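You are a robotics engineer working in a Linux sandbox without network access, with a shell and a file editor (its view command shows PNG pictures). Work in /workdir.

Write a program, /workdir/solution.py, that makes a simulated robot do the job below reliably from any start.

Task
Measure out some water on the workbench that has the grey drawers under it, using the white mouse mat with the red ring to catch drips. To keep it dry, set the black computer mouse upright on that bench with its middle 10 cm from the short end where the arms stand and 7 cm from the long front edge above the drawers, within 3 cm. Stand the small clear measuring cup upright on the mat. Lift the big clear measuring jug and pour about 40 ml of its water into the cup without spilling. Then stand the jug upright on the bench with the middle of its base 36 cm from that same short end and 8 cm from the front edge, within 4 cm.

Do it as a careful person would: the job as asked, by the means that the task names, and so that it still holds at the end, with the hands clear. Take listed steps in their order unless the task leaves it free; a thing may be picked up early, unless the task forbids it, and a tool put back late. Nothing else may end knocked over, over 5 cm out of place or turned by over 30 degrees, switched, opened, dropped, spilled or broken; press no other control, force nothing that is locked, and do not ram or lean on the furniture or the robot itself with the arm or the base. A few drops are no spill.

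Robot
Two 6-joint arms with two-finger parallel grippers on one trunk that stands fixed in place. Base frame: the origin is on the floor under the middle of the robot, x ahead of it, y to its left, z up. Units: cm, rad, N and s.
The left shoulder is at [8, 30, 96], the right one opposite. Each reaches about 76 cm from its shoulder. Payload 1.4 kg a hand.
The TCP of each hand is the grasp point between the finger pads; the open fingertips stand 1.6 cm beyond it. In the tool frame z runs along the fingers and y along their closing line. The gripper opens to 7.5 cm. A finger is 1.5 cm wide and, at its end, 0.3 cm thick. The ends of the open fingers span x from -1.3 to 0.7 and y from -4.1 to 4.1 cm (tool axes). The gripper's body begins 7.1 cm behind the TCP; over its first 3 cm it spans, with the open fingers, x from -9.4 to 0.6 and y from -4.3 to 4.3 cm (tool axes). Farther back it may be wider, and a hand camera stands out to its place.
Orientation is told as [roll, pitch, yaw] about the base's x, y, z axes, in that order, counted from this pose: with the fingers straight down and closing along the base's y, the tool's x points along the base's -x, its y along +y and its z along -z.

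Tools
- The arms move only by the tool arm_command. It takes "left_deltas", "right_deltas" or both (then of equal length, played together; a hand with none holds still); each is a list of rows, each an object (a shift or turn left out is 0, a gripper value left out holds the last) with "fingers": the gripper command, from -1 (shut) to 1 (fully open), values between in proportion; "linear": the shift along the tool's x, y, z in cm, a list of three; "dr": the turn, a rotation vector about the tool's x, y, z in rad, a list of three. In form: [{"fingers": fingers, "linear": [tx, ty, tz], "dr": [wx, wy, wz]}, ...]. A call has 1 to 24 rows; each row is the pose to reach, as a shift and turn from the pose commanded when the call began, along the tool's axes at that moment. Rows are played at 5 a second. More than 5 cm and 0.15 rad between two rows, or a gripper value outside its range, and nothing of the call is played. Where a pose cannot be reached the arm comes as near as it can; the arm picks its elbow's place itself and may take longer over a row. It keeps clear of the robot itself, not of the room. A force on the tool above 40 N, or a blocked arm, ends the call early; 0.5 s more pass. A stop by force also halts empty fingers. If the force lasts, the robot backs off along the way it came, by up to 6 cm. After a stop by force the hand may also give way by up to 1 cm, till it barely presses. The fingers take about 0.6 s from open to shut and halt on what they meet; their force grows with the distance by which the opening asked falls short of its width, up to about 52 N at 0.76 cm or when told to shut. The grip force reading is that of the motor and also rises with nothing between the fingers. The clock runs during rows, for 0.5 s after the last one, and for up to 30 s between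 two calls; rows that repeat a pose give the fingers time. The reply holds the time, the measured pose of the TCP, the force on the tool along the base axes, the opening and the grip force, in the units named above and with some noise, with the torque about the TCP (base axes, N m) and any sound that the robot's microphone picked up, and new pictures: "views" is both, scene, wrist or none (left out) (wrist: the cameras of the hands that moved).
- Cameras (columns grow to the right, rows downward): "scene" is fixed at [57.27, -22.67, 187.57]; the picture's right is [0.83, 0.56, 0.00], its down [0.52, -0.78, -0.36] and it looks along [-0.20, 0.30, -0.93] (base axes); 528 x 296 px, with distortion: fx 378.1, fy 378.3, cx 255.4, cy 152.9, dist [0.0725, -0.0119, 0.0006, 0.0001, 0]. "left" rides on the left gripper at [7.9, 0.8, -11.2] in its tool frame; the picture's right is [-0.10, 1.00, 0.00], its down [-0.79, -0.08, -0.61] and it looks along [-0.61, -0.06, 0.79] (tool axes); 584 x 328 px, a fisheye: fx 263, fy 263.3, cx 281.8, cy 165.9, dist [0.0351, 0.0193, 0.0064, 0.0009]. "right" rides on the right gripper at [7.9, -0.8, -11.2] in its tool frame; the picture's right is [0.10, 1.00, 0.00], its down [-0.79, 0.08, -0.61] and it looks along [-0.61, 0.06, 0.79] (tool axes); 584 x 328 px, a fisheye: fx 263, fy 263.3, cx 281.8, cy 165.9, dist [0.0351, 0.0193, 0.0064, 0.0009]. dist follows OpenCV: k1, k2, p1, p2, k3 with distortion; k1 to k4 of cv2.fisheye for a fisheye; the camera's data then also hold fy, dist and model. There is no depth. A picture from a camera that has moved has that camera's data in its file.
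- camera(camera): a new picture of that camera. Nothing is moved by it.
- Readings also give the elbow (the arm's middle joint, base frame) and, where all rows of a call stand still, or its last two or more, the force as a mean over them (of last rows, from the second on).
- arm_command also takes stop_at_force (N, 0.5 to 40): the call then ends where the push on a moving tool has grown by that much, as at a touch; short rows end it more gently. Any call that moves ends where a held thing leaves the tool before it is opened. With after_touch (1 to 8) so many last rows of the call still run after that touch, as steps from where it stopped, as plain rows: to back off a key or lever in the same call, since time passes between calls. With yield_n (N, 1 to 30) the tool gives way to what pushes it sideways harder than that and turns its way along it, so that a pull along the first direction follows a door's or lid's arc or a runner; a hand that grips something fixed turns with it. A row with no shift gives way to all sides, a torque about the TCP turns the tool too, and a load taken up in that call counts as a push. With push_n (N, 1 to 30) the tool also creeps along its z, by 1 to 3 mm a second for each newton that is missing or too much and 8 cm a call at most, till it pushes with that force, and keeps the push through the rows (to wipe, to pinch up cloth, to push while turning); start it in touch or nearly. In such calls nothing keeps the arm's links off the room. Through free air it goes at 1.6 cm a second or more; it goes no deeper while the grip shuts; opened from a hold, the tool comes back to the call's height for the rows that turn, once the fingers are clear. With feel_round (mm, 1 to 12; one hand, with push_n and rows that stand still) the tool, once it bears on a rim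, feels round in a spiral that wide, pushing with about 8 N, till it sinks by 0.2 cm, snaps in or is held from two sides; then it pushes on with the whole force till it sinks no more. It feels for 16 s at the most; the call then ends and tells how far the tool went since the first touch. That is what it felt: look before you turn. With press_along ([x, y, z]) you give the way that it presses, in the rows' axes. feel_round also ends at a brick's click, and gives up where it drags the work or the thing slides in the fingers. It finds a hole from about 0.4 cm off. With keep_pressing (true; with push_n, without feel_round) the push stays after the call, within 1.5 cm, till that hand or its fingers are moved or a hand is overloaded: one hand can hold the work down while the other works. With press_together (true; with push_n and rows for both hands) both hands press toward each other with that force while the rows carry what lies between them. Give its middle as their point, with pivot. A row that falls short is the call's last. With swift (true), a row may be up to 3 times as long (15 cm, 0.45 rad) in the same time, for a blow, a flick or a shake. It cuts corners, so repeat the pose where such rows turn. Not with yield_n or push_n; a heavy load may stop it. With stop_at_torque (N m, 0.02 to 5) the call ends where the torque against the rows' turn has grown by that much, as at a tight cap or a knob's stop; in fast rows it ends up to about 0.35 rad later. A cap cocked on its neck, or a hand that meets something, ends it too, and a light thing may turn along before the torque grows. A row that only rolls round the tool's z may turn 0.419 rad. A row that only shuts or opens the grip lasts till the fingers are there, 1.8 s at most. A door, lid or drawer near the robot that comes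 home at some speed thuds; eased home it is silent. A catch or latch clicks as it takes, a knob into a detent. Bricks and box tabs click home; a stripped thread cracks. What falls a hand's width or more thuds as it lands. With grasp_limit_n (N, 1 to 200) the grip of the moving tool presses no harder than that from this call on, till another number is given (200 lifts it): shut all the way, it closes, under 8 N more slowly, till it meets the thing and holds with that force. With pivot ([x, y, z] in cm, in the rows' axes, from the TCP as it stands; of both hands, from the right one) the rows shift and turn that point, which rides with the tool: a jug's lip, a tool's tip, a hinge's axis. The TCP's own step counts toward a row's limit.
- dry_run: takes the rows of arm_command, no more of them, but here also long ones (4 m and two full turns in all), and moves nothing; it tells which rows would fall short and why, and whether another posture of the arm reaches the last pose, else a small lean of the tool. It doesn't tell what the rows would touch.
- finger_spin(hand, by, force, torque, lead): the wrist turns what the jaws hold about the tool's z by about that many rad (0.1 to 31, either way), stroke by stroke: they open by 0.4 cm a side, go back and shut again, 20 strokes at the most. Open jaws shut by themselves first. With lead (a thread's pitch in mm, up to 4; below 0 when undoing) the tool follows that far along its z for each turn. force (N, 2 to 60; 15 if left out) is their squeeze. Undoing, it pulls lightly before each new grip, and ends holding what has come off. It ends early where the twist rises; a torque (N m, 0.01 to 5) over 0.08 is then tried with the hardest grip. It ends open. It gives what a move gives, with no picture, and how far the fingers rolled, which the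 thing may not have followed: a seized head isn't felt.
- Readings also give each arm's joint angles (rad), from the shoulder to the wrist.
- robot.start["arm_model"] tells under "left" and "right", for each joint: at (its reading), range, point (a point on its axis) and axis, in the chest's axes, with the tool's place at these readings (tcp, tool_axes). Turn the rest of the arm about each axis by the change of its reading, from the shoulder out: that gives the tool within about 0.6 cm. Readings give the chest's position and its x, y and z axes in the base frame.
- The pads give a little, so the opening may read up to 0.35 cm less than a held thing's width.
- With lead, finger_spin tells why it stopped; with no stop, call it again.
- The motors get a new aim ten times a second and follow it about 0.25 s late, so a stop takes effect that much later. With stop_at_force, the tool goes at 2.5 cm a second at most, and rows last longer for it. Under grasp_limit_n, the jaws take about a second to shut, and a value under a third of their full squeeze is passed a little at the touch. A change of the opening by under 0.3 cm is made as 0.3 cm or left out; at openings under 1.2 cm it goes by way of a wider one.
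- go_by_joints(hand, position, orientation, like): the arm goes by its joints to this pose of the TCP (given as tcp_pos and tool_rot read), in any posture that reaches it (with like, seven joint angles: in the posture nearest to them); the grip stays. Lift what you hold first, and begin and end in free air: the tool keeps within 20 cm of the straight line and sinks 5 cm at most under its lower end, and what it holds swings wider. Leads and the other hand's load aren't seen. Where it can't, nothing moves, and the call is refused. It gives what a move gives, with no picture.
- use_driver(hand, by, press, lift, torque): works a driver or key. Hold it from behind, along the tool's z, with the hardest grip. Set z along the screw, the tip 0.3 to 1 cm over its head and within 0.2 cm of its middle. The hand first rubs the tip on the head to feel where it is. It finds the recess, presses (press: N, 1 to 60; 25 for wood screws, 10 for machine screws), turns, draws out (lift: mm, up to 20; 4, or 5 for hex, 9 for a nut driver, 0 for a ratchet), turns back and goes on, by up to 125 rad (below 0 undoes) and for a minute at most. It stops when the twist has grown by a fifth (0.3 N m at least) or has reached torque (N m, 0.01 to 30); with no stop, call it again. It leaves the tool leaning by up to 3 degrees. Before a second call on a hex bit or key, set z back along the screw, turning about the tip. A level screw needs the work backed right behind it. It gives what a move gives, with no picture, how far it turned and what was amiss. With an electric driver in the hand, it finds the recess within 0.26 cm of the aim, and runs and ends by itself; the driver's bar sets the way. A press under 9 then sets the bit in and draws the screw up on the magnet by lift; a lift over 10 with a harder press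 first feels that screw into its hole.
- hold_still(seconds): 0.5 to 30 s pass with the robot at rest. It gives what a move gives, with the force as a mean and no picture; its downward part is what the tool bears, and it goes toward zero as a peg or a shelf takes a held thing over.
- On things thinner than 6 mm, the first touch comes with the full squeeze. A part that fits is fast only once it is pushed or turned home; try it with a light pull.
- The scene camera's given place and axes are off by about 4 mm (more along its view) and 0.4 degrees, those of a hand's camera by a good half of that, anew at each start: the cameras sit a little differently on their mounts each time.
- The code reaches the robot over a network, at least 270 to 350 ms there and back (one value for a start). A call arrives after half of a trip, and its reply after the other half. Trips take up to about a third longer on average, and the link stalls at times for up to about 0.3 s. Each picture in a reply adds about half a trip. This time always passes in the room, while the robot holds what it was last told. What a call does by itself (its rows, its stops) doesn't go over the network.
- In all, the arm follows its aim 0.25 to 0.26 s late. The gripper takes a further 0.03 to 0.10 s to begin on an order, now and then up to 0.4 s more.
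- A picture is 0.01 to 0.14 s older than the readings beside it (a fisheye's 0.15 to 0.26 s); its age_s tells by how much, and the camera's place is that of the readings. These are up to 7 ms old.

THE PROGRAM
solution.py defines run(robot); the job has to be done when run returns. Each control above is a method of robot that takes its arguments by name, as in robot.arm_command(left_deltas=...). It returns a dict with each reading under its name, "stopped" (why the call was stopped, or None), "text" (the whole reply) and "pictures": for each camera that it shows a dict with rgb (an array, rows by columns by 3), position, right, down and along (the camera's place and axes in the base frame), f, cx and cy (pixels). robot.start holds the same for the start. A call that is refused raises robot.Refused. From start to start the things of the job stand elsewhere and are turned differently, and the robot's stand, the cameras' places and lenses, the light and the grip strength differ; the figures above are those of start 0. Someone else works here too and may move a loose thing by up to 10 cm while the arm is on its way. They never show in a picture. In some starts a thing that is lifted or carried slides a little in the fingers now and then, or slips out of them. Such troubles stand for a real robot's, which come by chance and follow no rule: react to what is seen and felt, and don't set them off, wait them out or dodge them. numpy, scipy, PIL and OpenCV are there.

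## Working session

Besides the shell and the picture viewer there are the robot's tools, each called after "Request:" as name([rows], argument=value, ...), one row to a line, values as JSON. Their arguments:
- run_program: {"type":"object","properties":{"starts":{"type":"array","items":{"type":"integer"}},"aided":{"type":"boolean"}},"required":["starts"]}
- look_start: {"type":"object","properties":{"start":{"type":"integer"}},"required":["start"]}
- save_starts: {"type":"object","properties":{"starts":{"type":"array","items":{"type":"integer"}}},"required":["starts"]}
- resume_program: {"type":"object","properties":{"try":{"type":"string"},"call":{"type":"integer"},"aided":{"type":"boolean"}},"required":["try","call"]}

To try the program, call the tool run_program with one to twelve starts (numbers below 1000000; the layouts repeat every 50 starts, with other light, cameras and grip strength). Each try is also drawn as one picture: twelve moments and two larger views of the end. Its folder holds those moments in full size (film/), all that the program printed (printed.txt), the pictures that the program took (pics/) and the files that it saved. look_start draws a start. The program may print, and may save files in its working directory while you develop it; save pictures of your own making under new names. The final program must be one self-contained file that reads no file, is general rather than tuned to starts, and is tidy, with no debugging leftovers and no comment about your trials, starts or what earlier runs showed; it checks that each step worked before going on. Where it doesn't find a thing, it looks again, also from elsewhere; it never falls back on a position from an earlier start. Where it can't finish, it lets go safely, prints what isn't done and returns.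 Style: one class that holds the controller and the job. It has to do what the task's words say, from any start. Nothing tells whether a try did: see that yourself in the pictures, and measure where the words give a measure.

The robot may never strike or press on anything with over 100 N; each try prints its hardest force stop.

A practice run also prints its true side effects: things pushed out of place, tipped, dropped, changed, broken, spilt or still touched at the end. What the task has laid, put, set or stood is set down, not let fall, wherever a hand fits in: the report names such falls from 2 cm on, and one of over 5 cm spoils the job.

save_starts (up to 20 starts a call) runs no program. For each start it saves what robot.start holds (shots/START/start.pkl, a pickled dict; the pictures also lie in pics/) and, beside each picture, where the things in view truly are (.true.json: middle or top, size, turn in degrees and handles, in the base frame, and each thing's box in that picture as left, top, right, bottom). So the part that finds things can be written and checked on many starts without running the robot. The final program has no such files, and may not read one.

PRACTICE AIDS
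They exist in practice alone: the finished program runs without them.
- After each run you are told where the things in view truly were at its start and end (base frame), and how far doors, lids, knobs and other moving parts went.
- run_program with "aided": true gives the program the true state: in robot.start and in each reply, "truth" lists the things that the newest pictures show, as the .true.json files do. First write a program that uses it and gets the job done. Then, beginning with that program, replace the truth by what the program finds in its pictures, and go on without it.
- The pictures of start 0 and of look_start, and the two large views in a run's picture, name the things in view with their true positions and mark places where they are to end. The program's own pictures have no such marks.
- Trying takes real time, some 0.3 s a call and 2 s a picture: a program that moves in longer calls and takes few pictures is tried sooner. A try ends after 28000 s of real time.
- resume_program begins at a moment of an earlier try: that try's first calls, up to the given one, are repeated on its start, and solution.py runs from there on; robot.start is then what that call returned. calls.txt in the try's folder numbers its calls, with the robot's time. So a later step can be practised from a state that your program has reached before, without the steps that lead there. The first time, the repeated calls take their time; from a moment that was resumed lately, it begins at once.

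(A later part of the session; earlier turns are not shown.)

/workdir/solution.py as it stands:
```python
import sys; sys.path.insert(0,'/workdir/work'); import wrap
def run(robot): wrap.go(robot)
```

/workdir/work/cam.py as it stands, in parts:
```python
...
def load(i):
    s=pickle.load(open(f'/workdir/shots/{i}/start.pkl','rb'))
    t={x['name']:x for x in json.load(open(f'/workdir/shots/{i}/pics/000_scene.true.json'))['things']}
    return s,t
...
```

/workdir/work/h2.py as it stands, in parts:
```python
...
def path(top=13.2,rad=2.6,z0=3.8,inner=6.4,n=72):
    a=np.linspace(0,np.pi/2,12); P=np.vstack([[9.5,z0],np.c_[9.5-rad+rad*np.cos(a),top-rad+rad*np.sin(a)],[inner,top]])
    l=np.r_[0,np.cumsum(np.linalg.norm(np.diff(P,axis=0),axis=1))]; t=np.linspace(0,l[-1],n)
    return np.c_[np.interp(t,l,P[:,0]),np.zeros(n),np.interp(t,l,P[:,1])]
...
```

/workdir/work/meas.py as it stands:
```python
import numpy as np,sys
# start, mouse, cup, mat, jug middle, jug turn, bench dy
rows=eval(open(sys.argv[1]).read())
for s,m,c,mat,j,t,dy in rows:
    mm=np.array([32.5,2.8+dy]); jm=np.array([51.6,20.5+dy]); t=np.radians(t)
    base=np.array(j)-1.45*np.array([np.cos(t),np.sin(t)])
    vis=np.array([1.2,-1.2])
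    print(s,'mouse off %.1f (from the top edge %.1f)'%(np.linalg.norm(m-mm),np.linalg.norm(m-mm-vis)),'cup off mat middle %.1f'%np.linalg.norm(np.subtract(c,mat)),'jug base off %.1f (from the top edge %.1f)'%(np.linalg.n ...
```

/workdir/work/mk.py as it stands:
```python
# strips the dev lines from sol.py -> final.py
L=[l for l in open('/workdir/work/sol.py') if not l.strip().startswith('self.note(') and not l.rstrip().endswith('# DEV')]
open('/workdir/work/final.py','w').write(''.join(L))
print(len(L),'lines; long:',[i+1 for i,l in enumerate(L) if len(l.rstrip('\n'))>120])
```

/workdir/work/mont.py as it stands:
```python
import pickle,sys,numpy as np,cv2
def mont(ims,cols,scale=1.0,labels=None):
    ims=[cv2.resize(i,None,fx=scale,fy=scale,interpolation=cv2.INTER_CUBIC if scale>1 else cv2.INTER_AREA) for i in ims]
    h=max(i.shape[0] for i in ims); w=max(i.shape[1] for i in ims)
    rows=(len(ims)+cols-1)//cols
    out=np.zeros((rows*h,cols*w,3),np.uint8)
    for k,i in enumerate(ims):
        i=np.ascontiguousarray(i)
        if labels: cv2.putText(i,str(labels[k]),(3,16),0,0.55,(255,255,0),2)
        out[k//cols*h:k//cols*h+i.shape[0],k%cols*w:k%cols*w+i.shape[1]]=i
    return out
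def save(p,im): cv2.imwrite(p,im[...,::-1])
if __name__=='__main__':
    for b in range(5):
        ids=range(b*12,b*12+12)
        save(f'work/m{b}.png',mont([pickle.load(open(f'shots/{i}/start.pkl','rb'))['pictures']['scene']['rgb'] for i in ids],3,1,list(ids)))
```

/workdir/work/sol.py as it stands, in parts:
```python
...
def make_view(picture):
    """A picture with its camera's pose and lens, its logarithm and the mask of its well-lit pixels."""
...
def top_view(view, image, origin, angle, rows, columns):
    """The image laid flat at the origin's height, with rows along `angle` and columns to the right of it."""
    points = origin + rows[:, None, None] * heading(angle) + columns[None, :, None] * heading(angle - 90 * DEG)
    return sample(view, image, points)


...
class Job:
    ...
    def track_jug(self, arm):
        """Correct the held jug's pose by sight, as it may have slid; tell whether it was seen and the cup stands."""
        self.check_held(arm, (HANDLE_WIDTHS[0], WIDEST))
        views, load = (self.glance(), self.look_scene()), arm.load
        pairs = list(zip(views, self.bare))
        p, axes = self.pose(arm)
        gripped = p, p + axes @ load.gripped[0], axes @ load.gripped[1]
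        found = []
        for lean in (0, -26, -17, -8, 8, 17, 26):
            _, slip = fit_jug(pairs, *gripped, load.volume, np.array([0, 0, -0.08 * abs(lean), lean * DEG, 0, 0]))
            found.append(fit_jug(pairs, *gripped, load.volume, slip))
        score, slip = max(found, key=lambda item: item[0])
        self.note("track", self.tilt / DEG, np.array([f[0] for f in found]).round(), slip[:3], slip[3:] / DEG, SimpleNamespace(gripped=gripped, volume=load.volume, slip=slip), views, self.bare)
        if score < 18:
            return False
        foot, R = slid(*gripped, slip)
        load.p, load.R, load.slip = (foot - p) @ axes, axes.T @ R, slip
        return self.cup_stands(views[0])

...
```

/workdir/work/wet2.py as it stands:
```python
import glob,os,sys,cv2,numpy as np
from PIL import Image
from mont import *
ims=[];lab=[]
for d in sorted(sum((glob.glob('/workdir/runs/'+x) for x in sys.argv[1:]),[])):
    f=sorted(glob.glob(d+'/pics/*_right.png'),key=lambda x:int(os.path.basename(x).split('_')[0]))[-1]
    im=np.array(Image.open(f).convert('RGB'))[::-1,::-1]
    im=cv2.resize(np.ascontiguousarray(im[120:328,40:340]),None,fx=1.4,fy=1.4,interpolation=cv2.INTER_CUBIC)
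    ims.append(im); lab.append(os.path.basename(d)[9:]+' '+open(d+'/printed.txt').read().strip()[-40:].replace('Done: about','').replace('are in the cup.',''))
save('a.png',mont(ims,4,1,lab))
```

View /workdir/work/a.png

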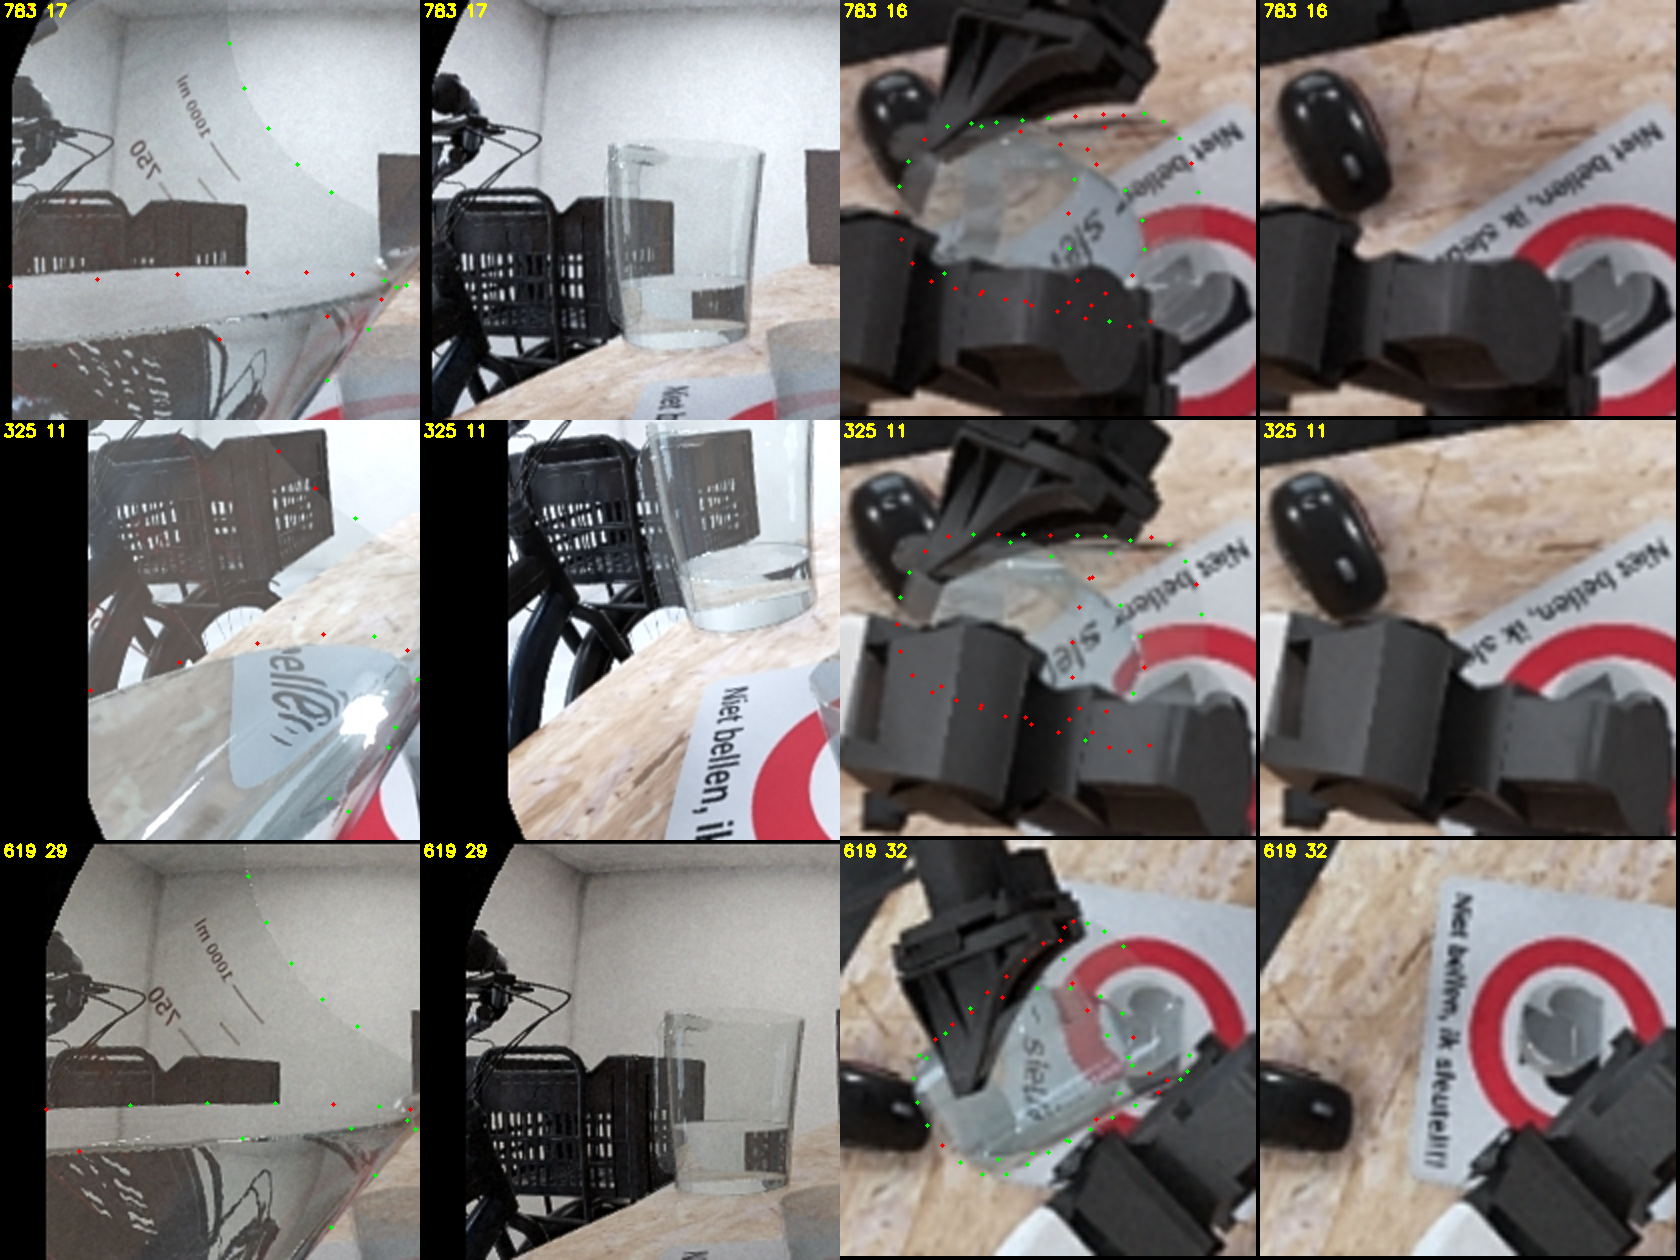

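```bash
cd /workdir/work; python - <<'E'
s=open('sol.py').read()
s=s.replace('''        """Correct the held jug's pose by sight, as it may have slid; tell whether it was seen and the cup stands."""
''','''        """Correct the held jug's pose by sight, as it may have slid; tell whether it was seen and the cup stands.

        The arms may hide much of the jug, so each new attempt needs to see a little less of it."""
''')
s=s.replace("        if score < 18:\n","        if score < 18 - 2 * self.attempt:\n")
open('sol.py','w').write(s)
E
python mk.py; diff final037.py final.py; cp final.py ../solution.py; cp final.py final039.py; cp sol.py old/sol039.py; python -c "import ast;ast.parse(open('../solution.py').read())"
```

```text
1267 lines; long: []
23,24c23,24
< MOUSE_GOAL = (10.0, 5.7)
< JUG_GOAL = (36.0, 6.7)
---
> MOUSE_GOAL = (10.0, 5.4)
> JUG_GOAL = (36.0, 6.2)
1013c1013
<         if fit < 0.6 or lead < 0.12:
---
>         if fit < 0.6 or lead < 0.08:
1093c1093,1095
<         """Correct the held jug's pose by sight, as it may have slid; tell whether it was seen and the cup stands."""
---
>         """Correct the held jug's pose by sight, as it may have slid; tell whether it was seen and the cup stands.
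> 
>         The arms may hide much of the jug, so each new attempt needs to see a little less of it."""
1104c1106
<         if score < 18:
---
>         if score < 18 - 2 * self.attempt:
```

Request:
run_program(starts=[800,803,807,811,817,822,825,830,838,844,848,859], aided=false)

```text
start 800: the program ran to its end; ended at 247 s after 175 calls; force stops 0; side effects: none; picture: runs/039_start800/film.png
truly, at the start (base frame, cm): computer mouse middle [49.6, 4.9, 94.2], turned -117.0 degrees; workbench right end top [36.1, 4.9, 92.0], turned -135.0 degrees; measuring cup middle [37.8, -12.1, 94.5], turned -133.0 degrees; mouse pad middle [54.2, 1.8, 92.1], turned -115.0 degrees; measuring jug middle [56.2, 25.1, 99.2], turned -135.0 degrees; workbench middle [113.1, 50.6, 46.0], turned -135.0 degrees; workshop sign middle [63.8, -15.3, 104.4], turned -132.0 degrees; vice handle middle [-4.0, -50.6, 96.1], turned to 3960.0 degrees (shut 0.0, open 6300.0)
truly, at the end (base frame, cm): computer mouse middle [33.0, 2.2, 93.9], turned -116.0 degrees; workbench right end top [36.1, 4.9, 92.0], turned -135.0 degrees; measuring cup middle [54.4, 1.5, 94.8], turned -132.0 degrees; mouse pad middle [54.3, 1.8, 92.1], turned -115.0 degrees; measuring jug middle [51.7, 20.4, 99.2], turned -135.0 degrees; workbench middle [113.1, 50.6, 46.0], turned -135.0 degrees; degreaser can middle [60.1, -26.5, 101.4], turned -75.0 degrees; workshop sign middle [63.8, -15.3, 104.4], turned -132.0 degrees
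truly, parts that move: vice handle turns from 0 (shut) to 6300 (open) degrees: 3960 at the start, 3960 to 3960 on the way, 3960 at the end; top chest drawer slides from 0 (shut) to 380 (open) mm: 0 at the start, 0 to 0 on the way, 0 at the end; second chest drawer slides from 0 (shut) to 380 (open) mm: 0 at the start, 0 to 0 on the way, 0 at the end; rear brake lever turns from 0 (shut) to 13 (open) degrees: -0 at the start, -0 to -0 on the way, -0 at the end; gear shifter turns from 0 (shut) to 60 (open) degrees: 0 at the start, 0 to 0 on the way, 0 at the end
Done: about 42 ml are in the cup.

start 803: the program ran to its end; ended at 266 s after 181 calls; force stops 0; side effects: none; picture: runs/039_start803/film.png
truly, at the start (base frame, cm): computer mouse middle [49.6, 4.9, 94.2], turned -117.0 degrees; workbench right end top [36.1, 4.9, 92.0], turned -135.0 degrees; measuring cup middle [42.8, -17.0, 94.5], turned -178.0 degrees; mouse pad middle [54.2, 1.8, 92.1], turned -115.0 degrees; measuring jug middle [55.0, 24.8, 99.2], turned 53.0 degrees; workbench middle [113.1, 50.6, 46.0], turned -135.0 degrees; degreaser can middle [60.1, -26.5, 101.4], turned -75.0 degrees; workshop sign middle [63.8, -15.3, 104.4], turned -132.0 degrees; vice handle middle [-4.0, -50.6, 96.1], turned to 3960.0 degrees (shut 0.0, open 6300.0)
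truly, at the end (base frame, cm): computer mouse middle [32.4, 2.0, 93.9], turned -118.0 degrees; workbench right end top [36.1, 4.9, 92.0], turned -135.0 degrees; measuring cup middle [54.1, 1.5, 94.8], turned -178.0 degrees; mouse pad middle [54.3, 1.8, 92.1], turned -115.0 degrees; measuring jug middle [53.6, 22.6, 99.2], turned 47.0 degrees; workbench middle [113.1, 50.6, 46.0], turned -135.0 degrees; degreaser can middle [60.1, -26.5, 101.4], turned -75.0 degrees; workshop sign middle [63.8, -15.3, 104.4], turned -132.0 degrees; gear shifter middle [37.9, 70.4, 116.2], turned to 0.0 degrees (shut 0.0, open 60.0); rear brake lever middle [39.5, 71.0, 112.8], turned to -0.0 degrees (shut 0.0, open 13.0)
truly, parts that move: vice handle turns from 0 (shut) to 6300 (open) degrees: 3960 at the start, 3960 to 3960 on the way, 3960 at the end; gear shifter turns from 0 (shut) to 60 (open) degrees: 0 at the start, 0 to 0 on the way, 0 at the end; rear brake lever turns from 0 (shut) to 13 (open) degrees: -0 at the start, -0 to -0 on the way, -0 at the end; top chest drawer slides from 0 (shut) to 380 (open) mm: 0 at the start, 0 to 0 on the way, 0 at the end; second chest drawer slides from 0 (shut) to 380 (open) mm: 0 at the start, 0 to 0 on the way, 0 at the end; third chest drawer slides from 0 (shut) to 380 (open) mm: 0 at the start, 0 to 0 on the way, 0 at the end
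Done: about 44 ml are in the cup.

start 807: the program ran to its end; ended at 257 s after 177 calls; force stops 0; side effects: none; picture: runs/039_start807/film.png
truly, at the start (base frame, cm): computer mouse middle [49.6, 4.9, 94.2], turned -117.0 degrees; workbench right end top [36.1, 4.9, 92.0], turned -135.0 degrees; measuring cup middle [42.1, -16.7, 94.5], turned 77.0 degrees; mouse pad middle [54.2, 1.8, 92.1], turned -115.0 degrees; measuring jug middle [56.2, 25.1, 99.2], turned -135.0 degrees; workbench middle [113.1, 50.6, 46.0], turned -135.0 degrees; workshop sign middle [63.8, -15.3, 104.4], turned -132.0 degrees
truly, at the end (base frame, cm): computer mouse middle [33.1, 1.8, 93.9], turned -117.0 degrees; workbench right end top [36.1, 4.9, 92.0], turned -135.0 degrees; measuring cup middle [54.2, 1.8, 94.8], turned 77.0 degrees; mouse pad middle [54.3, 1.8, 92.1], turned -115.0 degrees; measuring jug middle [52.1, 20.3, 99.2], turned -135.0 degrees; workbench middle [113.1, 50.6, 46.0], turned -135.0 degrees; workshop sign middle [63.8, -15.3, 104.4], turned -132.0 degrees
truly, parts that move: top chest drawer slides from 0 (shut) to 380 (open) mm: 0 at the start, 0 to 0 on the way, 0 at the end; second chest drawer slides from 0 (shut) to 380 (open) mm: 0 at the start, 0 to 0 on the way, 0 at the end; rear brake lever turns from 0 (shut) to 13 (open) degrees: -0 at the start, -0 to -0 on the way, -0 at the end; gear shifter turns from 0 (shut) to 60 (open) degrees: 0 at the start, 0 to 0 on the way, 0 at the end
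Done: about 39 ml are in the cup.

start 811: the program ran to its end; ended at 246 s after 170 calls; force stops 0; side effects: none; picture: runs/039_start811/film.png
truly, at the start (base frame, cm): computer mouse middle [49.6, 4.9, 94.2], turned -117.0 degrees; workbench right end top [36.1, 4.9, 92.0], turned -135.0 degrees; measuring cup middle [40.7, -14.2, 94.5], turned 8.0 degrees; mouse pad middle [54.2, 1.8, 92.1], turned -115.0 degrees; measuring jug middle [57.2, 26.6, 99.2], turned -132.0 degrees; workbench middle [113.1, 50.6, 46.0], turned -135.0 degrees; workshop sign middle [63.8, -15.3, 104.4], turned -132.0 degrees; vice handle middle [-4.0, -50.6, 96.1], turned to 3960.0 degrees (shut 0.0, open 6300.0)
truly, at the end (base frame, cm): computer mouse middle [32.9, 2.3, 93.9], turned -117.0 degrees; workbench right end top [36.1, 4.9, 92.0], turned -135.0 degrees; measuring cup middle [54.5, 1.7, 94.8], turned 8.0 degrees; mouse pad middle [54.3, 1.8, 92.1], turned -115.0 degrees; measuring jug middle [52.5, 20.4, 99.2], turned -135.0 degrees; workbench middle [113.1, 50.6, 46.0], turned -135.0 degrees; degreaser can middle [60.1, -26.5, 101.4], turned -75.0 degrees; workshop sign middle [63.8, -15.3, 104.4], turned -132.0 degrees; vice handle middle [-4.0, -50.6, 96.1], turned to 3960.0 degrees (shut 0.0, open 6300.0)
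truly, parts that move: vice handle turns from 0 (shut) to 6300 (open) degrees: 3960 at the start, 3960 to 3960 on the way, 3960 at the end; top chest drawer slides from 0 (shut) to 380 (open) mm: 0 at the start, 0 to 0 on the way, 0 at the end; second chest drawer slides from 0 (shut) to 380 (open) mm: 0 at the start, 0 to 0 on the way, 0 at the end; rear brake lever turns from 0 (shut) to 13 (open) degrees: -0 at the start, -0 to -0 on the way, -0 at the end; gear shifter turns from 0 (shut) to 60 (open) degrees: 0 at the start, 0 to 0 on the way, 0 at the end
Done: about 43 ml are in the cup.

start 817: the program ran to its end; ended at 293 s after 184 calls; force stops 0; side effects: none; picture: runs/039_start817/film.png
truly, at the start (base frame, cm): computer mouse middle [49.6, 4.9, 94.2], turned -117.0 degrees; workbench right end top [36.1, 4.9, 92.0], turned -135.0 degrees; measuring cup middle [37.8, -10.7, 94.5], turned -15.0 degrees; mouse pad middle [54.2, 1.8, 92.1], turned -115.0 degrees; measuring jug middle [55.2, 25.5, 99.2], turned 44.0 degrees; workbench middle [113.1, 50.6, 46.0], turned -135.0 degrees; degreaser can middle [60.1, -26.5, 101.4], turned -75.0 degrees; workshop sign middle [63.8, -15.3, 104.4], turned -132.0 degrees
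truly, at the end (base frame, cm): computer mouse middle [33.0, 2.4, 93.9], turned -117.0 degrees; workbench right end top [36.1, 4.9, 92.0], turned -135.0 degrees; measuring cup middle [53.8, 1.3, 94.8], turned -30.0 degrees; mouse pad middle [54.3, 1.8, 92.1], turned -115.0 degrees; measuring jug middle [53.6, 22.9, 99.2], turned 47.0 degrees; workbench middle [113.1, 50.6, 46.0], turned -135.0 degrees; degreaser can middle [60.1, -26.5, 101.4], turned -75.0 degrees; workshop sign middle [63.8, -15.3, 104.4], turned -132.0 degrees
truly, parts that move: top chest drawer slides from 0 (shut) to 380 (open) mm: 0 at the start, 0 to 0 on the way, 0 at the end; second chest drawer slides from 0 (shut) to 380 (open) mm: 0 at the start, 0 to 0 on the way, 0 at the end; gear shifter turns from 0 (shut) to 60 (open) degrees: 0 at the start, 0 to 0 on the way, 0 at the end; rear brake lever turns from 0 (shut) to 13 (open) degrees: -0 at the start, -0 to -0 on the way, -0 at the end; third chest drawer slides from 0 (shut) to 380 (open) mm: 0 at the start, 0 to 0 on the way, 0 at the end
Done: about 42 ml are in the cup.

start 822: the program ran to its end; ended at 277 s after 191 calls; force stops 0; side effects: none; picture: runs/039_start822/film.png
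truly, at the start (base frame, cm): computer mouse middle [49.6, -2.2, 94.2], turned -117.0 degrees; workbench right end top [36.1, -2.1, 92.0], turned -135.0 degrees; measuring cup middle [38.0, -18.5, 94.5], turned -81.0 degrees; mouse pad middle [54.2, -5.3, 92.1], turned -115.0 degrees; measuring jug middle [64.0, 26.0, 99.2], turned 37.0 degrees; workbench middle [113.1, 43.5, 46.0], turned -135.0 degrees; degreaser can middle [60.1, -33.5, 101.4], turned -75.0 degrees; workshop sign middle [63.8, -22.3, 104.4], turned -132.0 degrees; top chest drawer middle [75.7, 15.3, 73.7], slid to 0.0 (shut 0.0, open 38.0); second chest drawer middle [75.7, 15.4, 67.6], slid to 0.0 (shut 0.0, open 38.0)
truly, at the end (base frame, cm): computer mouse middle [33.4, -5.4, 93.9], turned -127.0 degrees; workbench right end top [36.1, -2.1, 92.0], turned -135.0 degrees; measuring cup middle [54.3, -5.8, 94.8], turned -82.0 degrees; mouse pad middle [54.2, -5.3, 92.1], turned -115.0 degrees; measuring jug middle [54.2, 15.5, 99.2], turned 46.0 degrees; workbench middle [113.1, 43.5, 46.0], turned -135.0 degrees; degreaser can middle [60.1, -33.5, 101.4], turned -75.0 degrees; workshop sign middle [63.8, -22.3, 104.4], turned -132.0 degrees; frame polish can middle [71.9, -20.2, 101.4], turned -75.0 degrees
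truly, parts that move: top chest drawer slides from 0 (shut) to 380 (open) mm: 0 at the start, 0 to 0 on the way, 0 at the end; second chest drawer slides from 0 (shut) to 380 (open) mm: 0 at the start, 0 to 0 on the way, 0 at the end; rear brake lever turns from 0 (shut) to 13 (open) degrees: -0 at the start, -0 to -0 on the way, -0 at the end; gear shifter turns from 0 (shut) to 60 (open) degrees: 0 at the start, 0 to 0 on the way, 0 at the end; third chest drawer slides from 0 (shut) to 380 (open) mm: 0 at the start, 0 to 0 on the way, 0 at the end; laptop lid turns from 0 (shut) to 130 (open) degrees: 111.2 at the start, 111.2 to 111.2 on the way, 111.2 at the end
Done: about 43 ml are in the cup.

start 825: the program ran to its end; ended at 345 s after 221 calls; force stops 0; side effects: none; picture: runs/039_start825/film.png
truly, at the start (base frame, cm): computer mouse middle [49.6, 4.9, 94.2], turned -117.0 degrees; workbench right end top [36.1, 4.9, 92.0], turned -135.0 degrees; measuring cup middle [38.0, -7.1, 94.5], turned -130.0 degrees; mouse pad middle [54.2, 1.8, 92.1], turned -115.0 degrees; measuring jug middle [56.2, 25.1, 99.2], turned -135.0 degrees; workbench middle [113.1, 50.6, 46.0], turned -135.0 degrees; workshop sign middle [63.8, -15.3, 104.4], turned -132.0 degrees; vice handle middle [-4.0, -50.6, 96.1], turned to 3960.0 degrees (shut 0.0, open 6300.0)
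truly, at the end (base frame, cm): computer mouse middle [32.9, 2.2, 93.9], turned -113.0 degrees; workbench right end top [36.1, 4.9, 92.0], turned -135.0 degrees; measuring cup middle [54.2, 1.3, 94.8], turned -141.0 degrees; mouse pad middle [54.3, 1.8, 92.1], turned -115.0 degrees; measuring jug middle [52.7, 20.3, 99.2], turned -129.0 degrees; workbench middle [113.1, 50.6, 46.0], turned -135.0 degrees; degreaser can middle [60.1, -26.5, 101.4], turned -75.0 degrees; workshop sign middle [63.8, -15.3, 104.4], turned -132.0 degrees; vice handle middle [-4.0, -50.6, 96.1], turned to 3960.0 degrees (shut 0.0, open 6300.0)
truly, parts that move: vice handle turns from 0 (shut) to 6300 (open) degrees: 3960 at the start, 3960 to 3960 on the way, 3960 at the end; top chest drawer slides from 0 (shut) to 380 (open) mm: 0 at the start, 0 to 0 on the way, 0 at the end; second chest drawer slides from 0 (shut) to 380 (open) mm: 0 at the start, 0 to 0 on the way, 0 at the end; rear brake lever turns from 0 (shut) to 13 (open) degrees: -0 at the start, -0 to -0 on the way, -0 at the end; gear shifter turns from 0 (shut) to 60 (open) degrees: 0 at the start, 0 to 0 on the way, 0 at the end
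Done: about 41 ml are in the cup.

start 830: the program ran to its end; ended at 314 s after 207 calls; force stops 0; side effects: none; picture: runs/039_start830/film.png
truly, at the start (base frame, cm): computer mouse middle [49.6, 4.9, 94.2], turned -117.0 degrees; workbench right end top [36.1, 4.9, 92.0], turned -135.0 degrees; measuring cup middle [37.5, -8.3, 94.5], turned 51.0 degrees; mouse pad middle [54.2, 1.8, 92.1], turned -115.0 degrees; measuring jug middle [61.9, 30.6, 99.2], turned 39.0 degrees; workbench middle [113.1, 50.6, 46.0], turned -135.0 degrees; workshop sign middle [63.8, -15.3, 104.4], turned -132.0 degrees; top chest drawer middle [75.7, 22.4, 73.7], slid to 0.0 (shut 0.0, open 38.0); second chest drawer middle [75.7, 22.4, 67.6], slid to 0.0 (shut 0.0, open 38.0)
truly, at the end (base frame, cm): computer mouse middle [32.4, 2.5, 93.9], turned -115.0 degrees; workbench right end top [36.1, 4.9, 92.0], turned -135.0 degrees; measuring cup middle [54.2, 1.8, 94.8], turned 51.0 degrees; mouse pad middle [54.3, 1.8, 92.1], turned -115.0 degrees; measuring jug middle [54.3, 22.9, 99.2], turned 44.0 degrees; workbench middle [113.1, 50.6, 46.0], turned -135.0 degrees; degreaser can middle [60.1, -26.5, 101.4], turned -75.0 degrees; workshop sign middle [63.8, -15.3, 104.4], turned -132.0 degrees
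truly, parts that move: top chest drawer slides from 0 (shut) to 380 (open) mm: 0 at the start, 0 to 0 on the way, 0 at the end; second chest drawer slides from 0 (shut) to 380 (open) mm: 0 at the start, 0 to 0 on the way, 0 at the end; rear brake lever turns from 0 (shut) to 13 (open) degrees: -0 at the start, -0 to -0 on the way, -0 at the end; gear shifter turns from 0 (shut) to 60 (open) degrees: 0 at the start, 0 to 0 on the way, 0 at the end; third chest drawer slides from 0 (shut) to 380 (open) mm: 0 at the start, 0 to 0 on the way, 0 at the end
Done: about 40 ml are in the cup.

start 838: the program ran to its end; ended at 317 s after 203 calls; force stops 0; side effects: none; picture: runs/039_start838/film.png
truly, at the start (base frame, cm): computer mouse middle [49.6, 4.9, 94.2], turned -117.0 degrees; workbench right end top [36.1, 4.9, 92.0], turned -135.0 degrees; measuring cup middle [37.1, -9.8, 94.5], turned -138.0 degrees; mouse pad middle [54.2, 1.8, 92.1], turned -115.0 degrees; measuring jug middle [53.0, 24.1, 99.2], turned -134.0 degrees; workbench middle [113.1, 50.6, 46.0], turned -135.0 degrees; workshop sign middle [63.8, -15.3, 104.4], turned -132.0 degrees
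truly, at the end (base frame, cm): computer mouse middle [33.4, 3.1, 93.9], turned -104.0 degrees; workbench right end top [36.1, 4.9, 92.0], turned -135.0 degrees; measuring cup middle [53.6, 1.4, 94.8], turned -149.0 degrees; mouse pad middle [54.3, 1.8, 92.1], turned -115.0 degrees; measuring jug middle [53.4, 20.4, 99.2], turned -131.0 degrees; workbench middle [113.1, 50.6, 46.0], turned -135.0 degrees; workshop sign middle [63.8, -15.3, 104.4], turned -132.0 degrees
truly, parts that move: top chest drawer slides from 0 (shut) to 380 (open) mm: 0 at the start, 0 to 0 on the way, 0 at the end; second chest drawer slides from 0 (shut) to 380 (open) mm: 0 at the start, 0 to 0 on the way, 0 at the end; rear brake lever turns from 0 (shut) to 13 (open) degrees: -0 at the start, -0 to -0 on the way, -0 at the end; gear shifter turns from 0 (shut) to 60 (open) degrees: 0 at the start, 0 to 0 on the way, 0 at the end
Done: about 42 ml are in the cup.

start 844: the program ran to its end; ended at 262 s after 178 calls; force stops 0; side effects: none; picture: runs/039_start844/film.png
truly, at the start (base frame, cm): computer mouse middle [49.6, 4.9, 94.2], turned -117.0 degrees; workbench right end top [36.1, 4.9, 92.0], turned -135.0 degrees; measuring cup middle [43.0, -16.7, 94.5], turned 88.0 degrees; mouse pad middle [54.2, 1.8, 92.1], turned -115.0 degrees; measuring jug middle [60.6, 30.9, 99.2], turned -132.0 degrees; workbench middle [113.1, 50.6, 46.0], turned -135.0 degrees; degreaser can middle [60.1, -26.5, 101.4], turned -75.0 degrees; workshop sign middle [63.8, -15.3, 104.4], turned -132.0 degrees; top chest drawer middle [75.7, 22.4, 73.7], slid to 0.0 (shut 0.0, open 38.0); second chest drawer middle [75.7, 22.4, 67.6], slid to 0.0 (shut 0.0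, open 38.0)
truly, at the end (base frame, cm): computer mouse middle [33.2, 2.2, 93.9], turned -118.0 degrees; workbench right end top [36.1, 4.9, 92.0], turned -135.0 degrees; measuring cup middle [54.4, 1.4, 94.8], turned 89.0 degrees; mouse pad middle [54.3, 1.8, 92.1], turned -115.0 degrees; measuring jug middle [52.3, 20.2, 99.2], turned -136.0 degrees; workbench middle [113.1, 50.6, 46.0], turned -135.0 degrees; degreaser can middle [60.1, -26.5, 101.4], turned -75.0 degrees; workshop sign middle [63.8, -15.3, 104.4], turned -132.0 degrees; gear shifter middle [37.9, 70.4, 116.2], turned to 0.0 degrees (shut 0.0, open 60.0); rear brake lever middle [39.5, 71.0, 112.8], turned to -0.0 degrees (shut 0.0, open 13.0)
truly, parts that move: top chest drawer slides from 0 (shut) to 380 (open) mm: 0 at the start, 0 to 0 on the way, 0 at the end; second chest drawer slides from 0 (shut) to 380 (open) mm: 0 at the start, 0 to 0 on the way, 0 at the end; gear shifter turns from 0 (shut) to 60 (open) degrees: 0 at the start, 0 to 0 on the way, 0 at the end; rear brake lever turns from 0 (shut) to 13 (open) degrees: -0 at the start, -0 to -0 on the way, -0 at the end
Done: about 44 ml are in the cup.

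start 848: the program ran to its end; ended at 303 s after 206 calls; force stops 0; side effects: none; picture: runs/039_start848/film.png
truly, at the start (base frame, cm): computer mouse middle [49.6, 4.9, 94.2], turned -117.0 degrees; workbench right end top [36.1, 4.9, 92.0], turned -135.0 degrees; measuring cup middle [42.4, -15.9, 94.5], turned 83.0 degrees; mouse pad middle [54.2, 1.8, 92.1], turned -115.0 degrees; measuring jug middle [60.1, 30.5, 99.2], turned 49.0 degrees; workbench middle [113.1, 50.6, 46.0], turned -135.0 degrees; degreaser can middle [60.1, -26.5, 101.4], turned -75.0 degrees; workshop sign middle [63.8, -15.3, 104.4], turned -132.0 degrees; vice handle middle [-4.0, -50.6, 96.1], turned to 3960.0 degrees (shut 0.0, open 6300.0)
truly, at the end (base frame, cm): computer mouse middle [32.3, 2.2, 93.9], turned -115.0 degrees; workbench right end top [36.1, 4.9, 92.0], turned -135.0 degrees; measuring cup middle [54.4, 1.7, 94.8], turned 83.0 degrees; mouse pad middle [54.3, 1.8, 92.1], turned -115.0 degrees; measuring jug middle [53.8, 22.6, 99.2], turned 46.0 degrees; workbench middle [113.1, 50.6, 46.0], turned -135.0 degrees; degreaser can middle [60.1, -26.5, 101.4], turned -75.0 degrees; workshop sign middle [63.8, -15.3, 104.4], turned -132.0 degrees; gear shifter middle [37.9, 70.4, 116.2], turned to 0.0 degrees (shut 0.0, open 60.0); rear brake lever middle [39.5, 71.0, 112.8], turned to -0.0 degrees (shut 0.0, open 13.0)
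truly, parts that move: vice handle turns from 0 (shut) to 6300 (open) degrees: 3960 at the start, 3960 to 3960 on the way, 3960 at the end; gear shifter turns from 0 (shut) to 60 (open) degrees: 0 at the start, 0 to 0 on the way, 0 at the end; rear brake lever turns from 0 (shut) to 13 (open) degrees: -0 at the start, -0 to -0 on the way, -0 at the end; top chest drawer slides from 0 (shut) to 380 (open) mm: 0 at the start, 0 to 0 on the way, 0 at the end; second chest drawer slides from 0 (shut) to 380 (open) mm: 0 at the start, 0 to 0 on the way, 0 at the end; third chest drawer slides from 0 (shut) to 380 (open) mm: 0 at the start, 0 to 0 on the way, 0 at the end
Done: about 38 ml are in the cup.

start 859: the program ran to its end; ended at 281 s after 191 calls; force stops 0; side effects: none; picture: runs/039_start859/film.png
truly, at the start (base frame, cm): computer mouse middle [49.6, 4.9, 94.2], turned -117.0 degrees; workbench right end top [36.1, 4.9, 92.0], turned -135.0 degrees; measuring cup middle [38.7, -10.5, 94.5], turned 107.0 degrees; mouse pad middle [54.2, 1.8, 92.1], turned -115.0 degrees; measuring jug middle [56.2, 25.1, 99.2], turned -135.0 degrees; workbench middle [113.1, 50.6, 46.0], turned -135.0 degrees; workshop sign middle [63.8, -15.3, 104.4], turned -132.0 degrees; vice handle middle [-4.0, -50.6, 96.1], turned to 3960.0 degrees (shut 0.0, open 6300.0)
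truly, at the end (base frame, cm): computer mouse middle [33.4, 2.0, 93.9], turned -119.0 degrees; workbench right end top [36.1, 4.9, 92.0], turned -135.0 degrees; measuring cup middle [54.2, 1.5, 94.8], turned 109.0 degrees; mouse pad middle [54.3, 1.8, 92.1], turned -115.0 degrees; measuring jug middle [52.3, 21.0, 99.2], turned -152.0 degrees; workbench middle [113.1, 50.6, 46.0], turned -135.0 degrees; degreaser can middle [60.1, -26.5, 101.4], turned -75.0 degrees; workshop sign middle [63.8, -15.3, 104.4], turned -132.0 degrees
truly, parts that move: vice handle turns from 0 (shut) to 6300 (open) degrees: 3960 at the start, 3960 to 3960 on the way, 3960 at the end; top chest drawer slides from 0 (shut) to 380 (open) mm: 0 at the start, 0 to 0 on the way, 0 at the end; second chest drawer slides from 0 (shut) to 380 (open) mm: 0 at the start, 0 to 0 on the way, 0 at the end; rear brake lever turns from 0 (shut) to 13 (open) degrees: -0 at the start, -0 to -0 on the way, -0 at the end; gear shifter turns from 0 (shut) to 60 (open) degrees: 0 at the start, 0 to 0 on the way, 0 at the end
Done: about 40 ml are in the cup.
```

```bash
cd /workdir/work; cat > r039.txt <<'E'
[(800,(33.0,2.2),(54.4,1.5),(54.3,1.8),(51.7,20.4),-135,0),
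(803,(32.4,2.0),(54.1,1.5),(54.3,1.8),(53.6,22.6),47,0),
(807,(33.1,1.8),(54.2,1.8),(54.3,1.8),(52.1,20.3),-135,0),
(811,(32.9,2.3),(54.5,1.7),(54.3,1.8),(52.5,20.4),-135,0),
(817,(33.0,2.4),(53.8,1.3),(54.3,1.8),(53.6,22.9),47,0),
(822,(33.4,-5.4),(54.3,-5.8),(54.2,-5.3),(54.2,15.5),46,-7.05),
(825,(32.9,2.2),(54.2,1.3),(54.3,1.8),(52.7,20.3),-129,0),
(830,(32.4,2.5),(54.2,1.8),(54.3,1.8),(54.3,22.9),44,0),
(838,(33.4,3.1),(53.6,1.4),(54.3,1.8),(53.4,20.4),-131,0),
(844,(33.2,2.2),(54.4,1.4),(54.3,1.8),(52.3,20.2),-136,0),
(848,(32.3,2.2),(54.4,1.7),(54.3,1.8),(53.8,22.6),46,0),
(859,(33.4,2.0),(54.2,1.5),(54.3,1.8),(52.3,21.0),-152,0)]
E
python meas.py r039.txt; python wet2.py '039_*'; for d in ../runs/039_*; do echo -n "$(basename $d | cut -c10-) "; ls $d/pics | grep png | sed 's/^[0-9]*_//; s/.png//' | cut -c1 | tr -d '\n' | sed -E 's/r{8,}/[pour]/g' | cut -c4-; echo; done | grep .
```

```text
800 mouse off 0.8 (from the top edge 0.9) cup off mat middle 0.3 jug base off 1.5 (from the top edge 2.1)
803 mouse off 0.8 (from the top edge 1.4) cup off mat middle 0.4 jug base off 1.5 (from the top edge 2.2)
807 mouse off 1.2 (from the top edge 0.6) cup off mat middle 0.1 jug base off 1.7 (from the top edge 2.1)
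811 mouse off 0.6 (from the top edge 1.1) cup off mat middle 0.2 jug base off 2.1 (from the top edge 2.2)
817 mouse off 0.6 (from the top edge 1.1) cup off mat middle 0.7 jug base off 1.7 (from the top edge 2.5)
822 mouse off 1.5 (from the top edge 0.3) cup off mat middle 0.5 jug base off 1.9 (from the top edge 2.2)
825 mouse off 0.7 (from the top edge 1.0) cup off mat middle 0.5 jug base off 2.2 (from the top edge 2.3)
830 mouse off 0.3 (from the top edge 1.6) cup off mat middle 0.1 jug base off 2.2 (from the top edge 2.6)
838 mouse off 0.9 (from the top edge 1.5) cup off mat middle 0.8 jug base off 2.9 (from the top edge 2.7)
844 mouse off 0.9 (from the top edge 0.8) cup off mat middle 0.4 jug base off 1.9 (from the top edge 2.0)
848 mouse off 0.6 (from the top edge 1.5) cup off mat middle 0.1 jug base off 1.6 (from the top edge 2.3)
859 mouse off 1.2 (from the top edge 0.5) cup off mat middle 0.3 jug base off 2.3 (from the top edge 2.5)
800 sllssrrrrsrrlllllssrsrsrsrs[pour]ssrss
803 sllssrrrrsrrllllssrsrsrsrs[pour]ssrss
807 sllssrrrrrrsrrlllllssrsrsrsrs[pour]ssrss
811 sllssrrrrsrrllllssrsrsrsrs[pour]ssrss
817 sllssrrrsrrrrsrrllllssrsrsrsrs[pour]ssrss
822 sllssrrrrrsrrllllssrsrsrsrs[pour]ssrss
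825 sllsllsllssrrrrrsrrlllllssrsrsrsrs[pour]ssrss
830 sllsllssrrrrsrrlllllssrsrsrsrs[pour]ssrss
838 sllsllssrrrsrrrrsrrllllssrsrsrsrs[pour]ssrss
844 sllssrrrrsrrlllllssrsrsrsrs[pour]ssrss
848 sllslllssrrrrsrrllllssrsrsrsrs[pour]ssrss
859 sllssrrrsrrrrrsrrllllssrsrsrsrs[pour]ssrss
```

View /workdir/work/a.png

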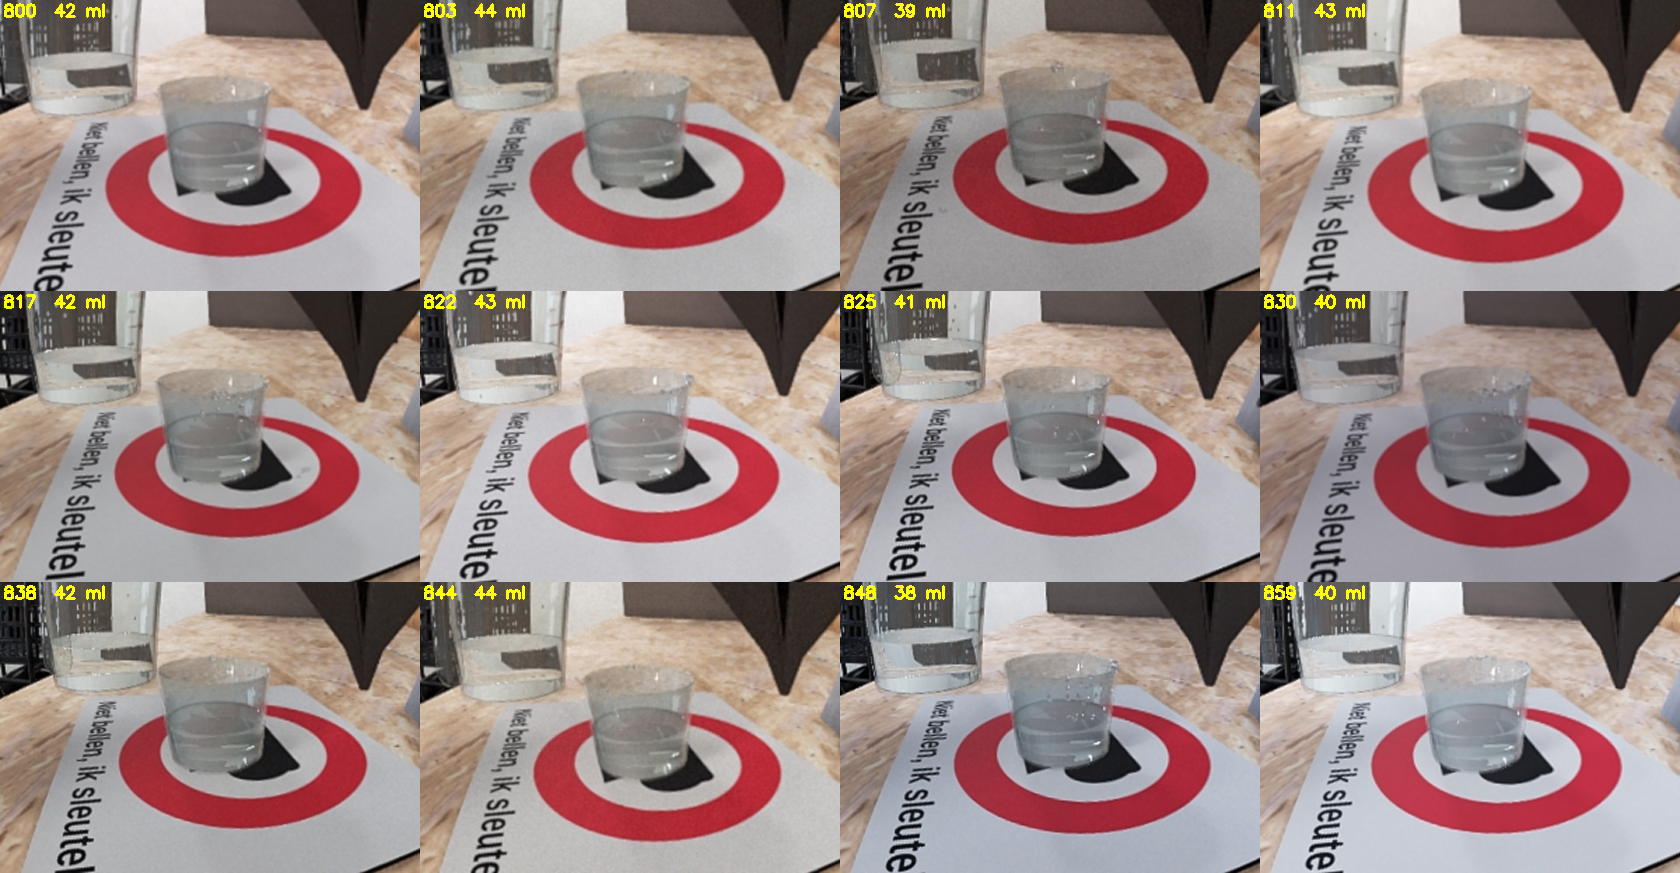

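```bash
cd /workdir/work; python - <<'E'
import glob,os,json,numpy as np,cv2
from PIL import Image
from mont import *
import sol
def files(s,kind): return sorted(glob.glob(f'/workdir/runs/039_start{s}/pics/*_{kind}.png'))
def crop(f,centre,half=22):
    j=json.load(open(f[:-4]+'.json')) if os.path.exists(f[:-4]+'.json') else json.load(open(os.path.dirname(f)+'/000_scene.json'))
    j['rgb']=np.array(Image.open(f).convert('RGB')); v=sol.make_view(j)
    a=np.arange(-half,half,0.19)
    return np.nan_to_num(sol.top_view(v,v.rgb.astype(np.float32),np.array(centre),0,-a,a)).clip(0,255).astype(np.uint8)
ims=[];lab=[]
for s in (825,830,838,848,817,859):
    for f in files(s,'scene')[1:8]:
        ims.append(crop(f,[43,-4,93.])); lab.append(f"{s} {os.path.basename(f)[:3]}")
save('a.png',mont(ims,7,1,lab))
E
for s in 825 830 838 848 817 859; do echo $s $(ls ../runs/039_start$s/pics | grep png | head -26 | tail -23 | sed 's/_\(.\).*/\1/'); done
```

```text
825 006s 008l 011l 031s 033l 036l 054s 056l 059l 087s 090s 092r 095r 097r 098r 122r 125s 126r 127r 129l 131l 134l 136l
830 006s 008l 011l 034s 036l 039l 060s 063s 065r 068r 070r 097r 101s 102r 103r 105l 108l 110l 112l 114l 116s 121s 130r
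838 006s 008l 011l 035s 037l 040l 063s 066s 068r 071r 073r 081s 083r 086r 088r 116r 119s 120r 121r 123l 125l 128l 130l
848 006s 008l 011l 031s 033l 034l 037l 064s 067s 069r 072r 074r 100r 104s 105r 106r 108l 110l 113l 115l 118s 122s 134r
817 006s 008l 011l 036s 039s 041r 044r 046r 054s 056r 059r 061r 087r 090s 091r 092r 094l 097l 099l 102l 104s 109s 118r
859 006s 008l 011l 037s 040s 042r 045r 047r 055s 057r 060r 062r 084r 085r 089s 090r 091r 093l 096l 098l 101l 104s 109s
```

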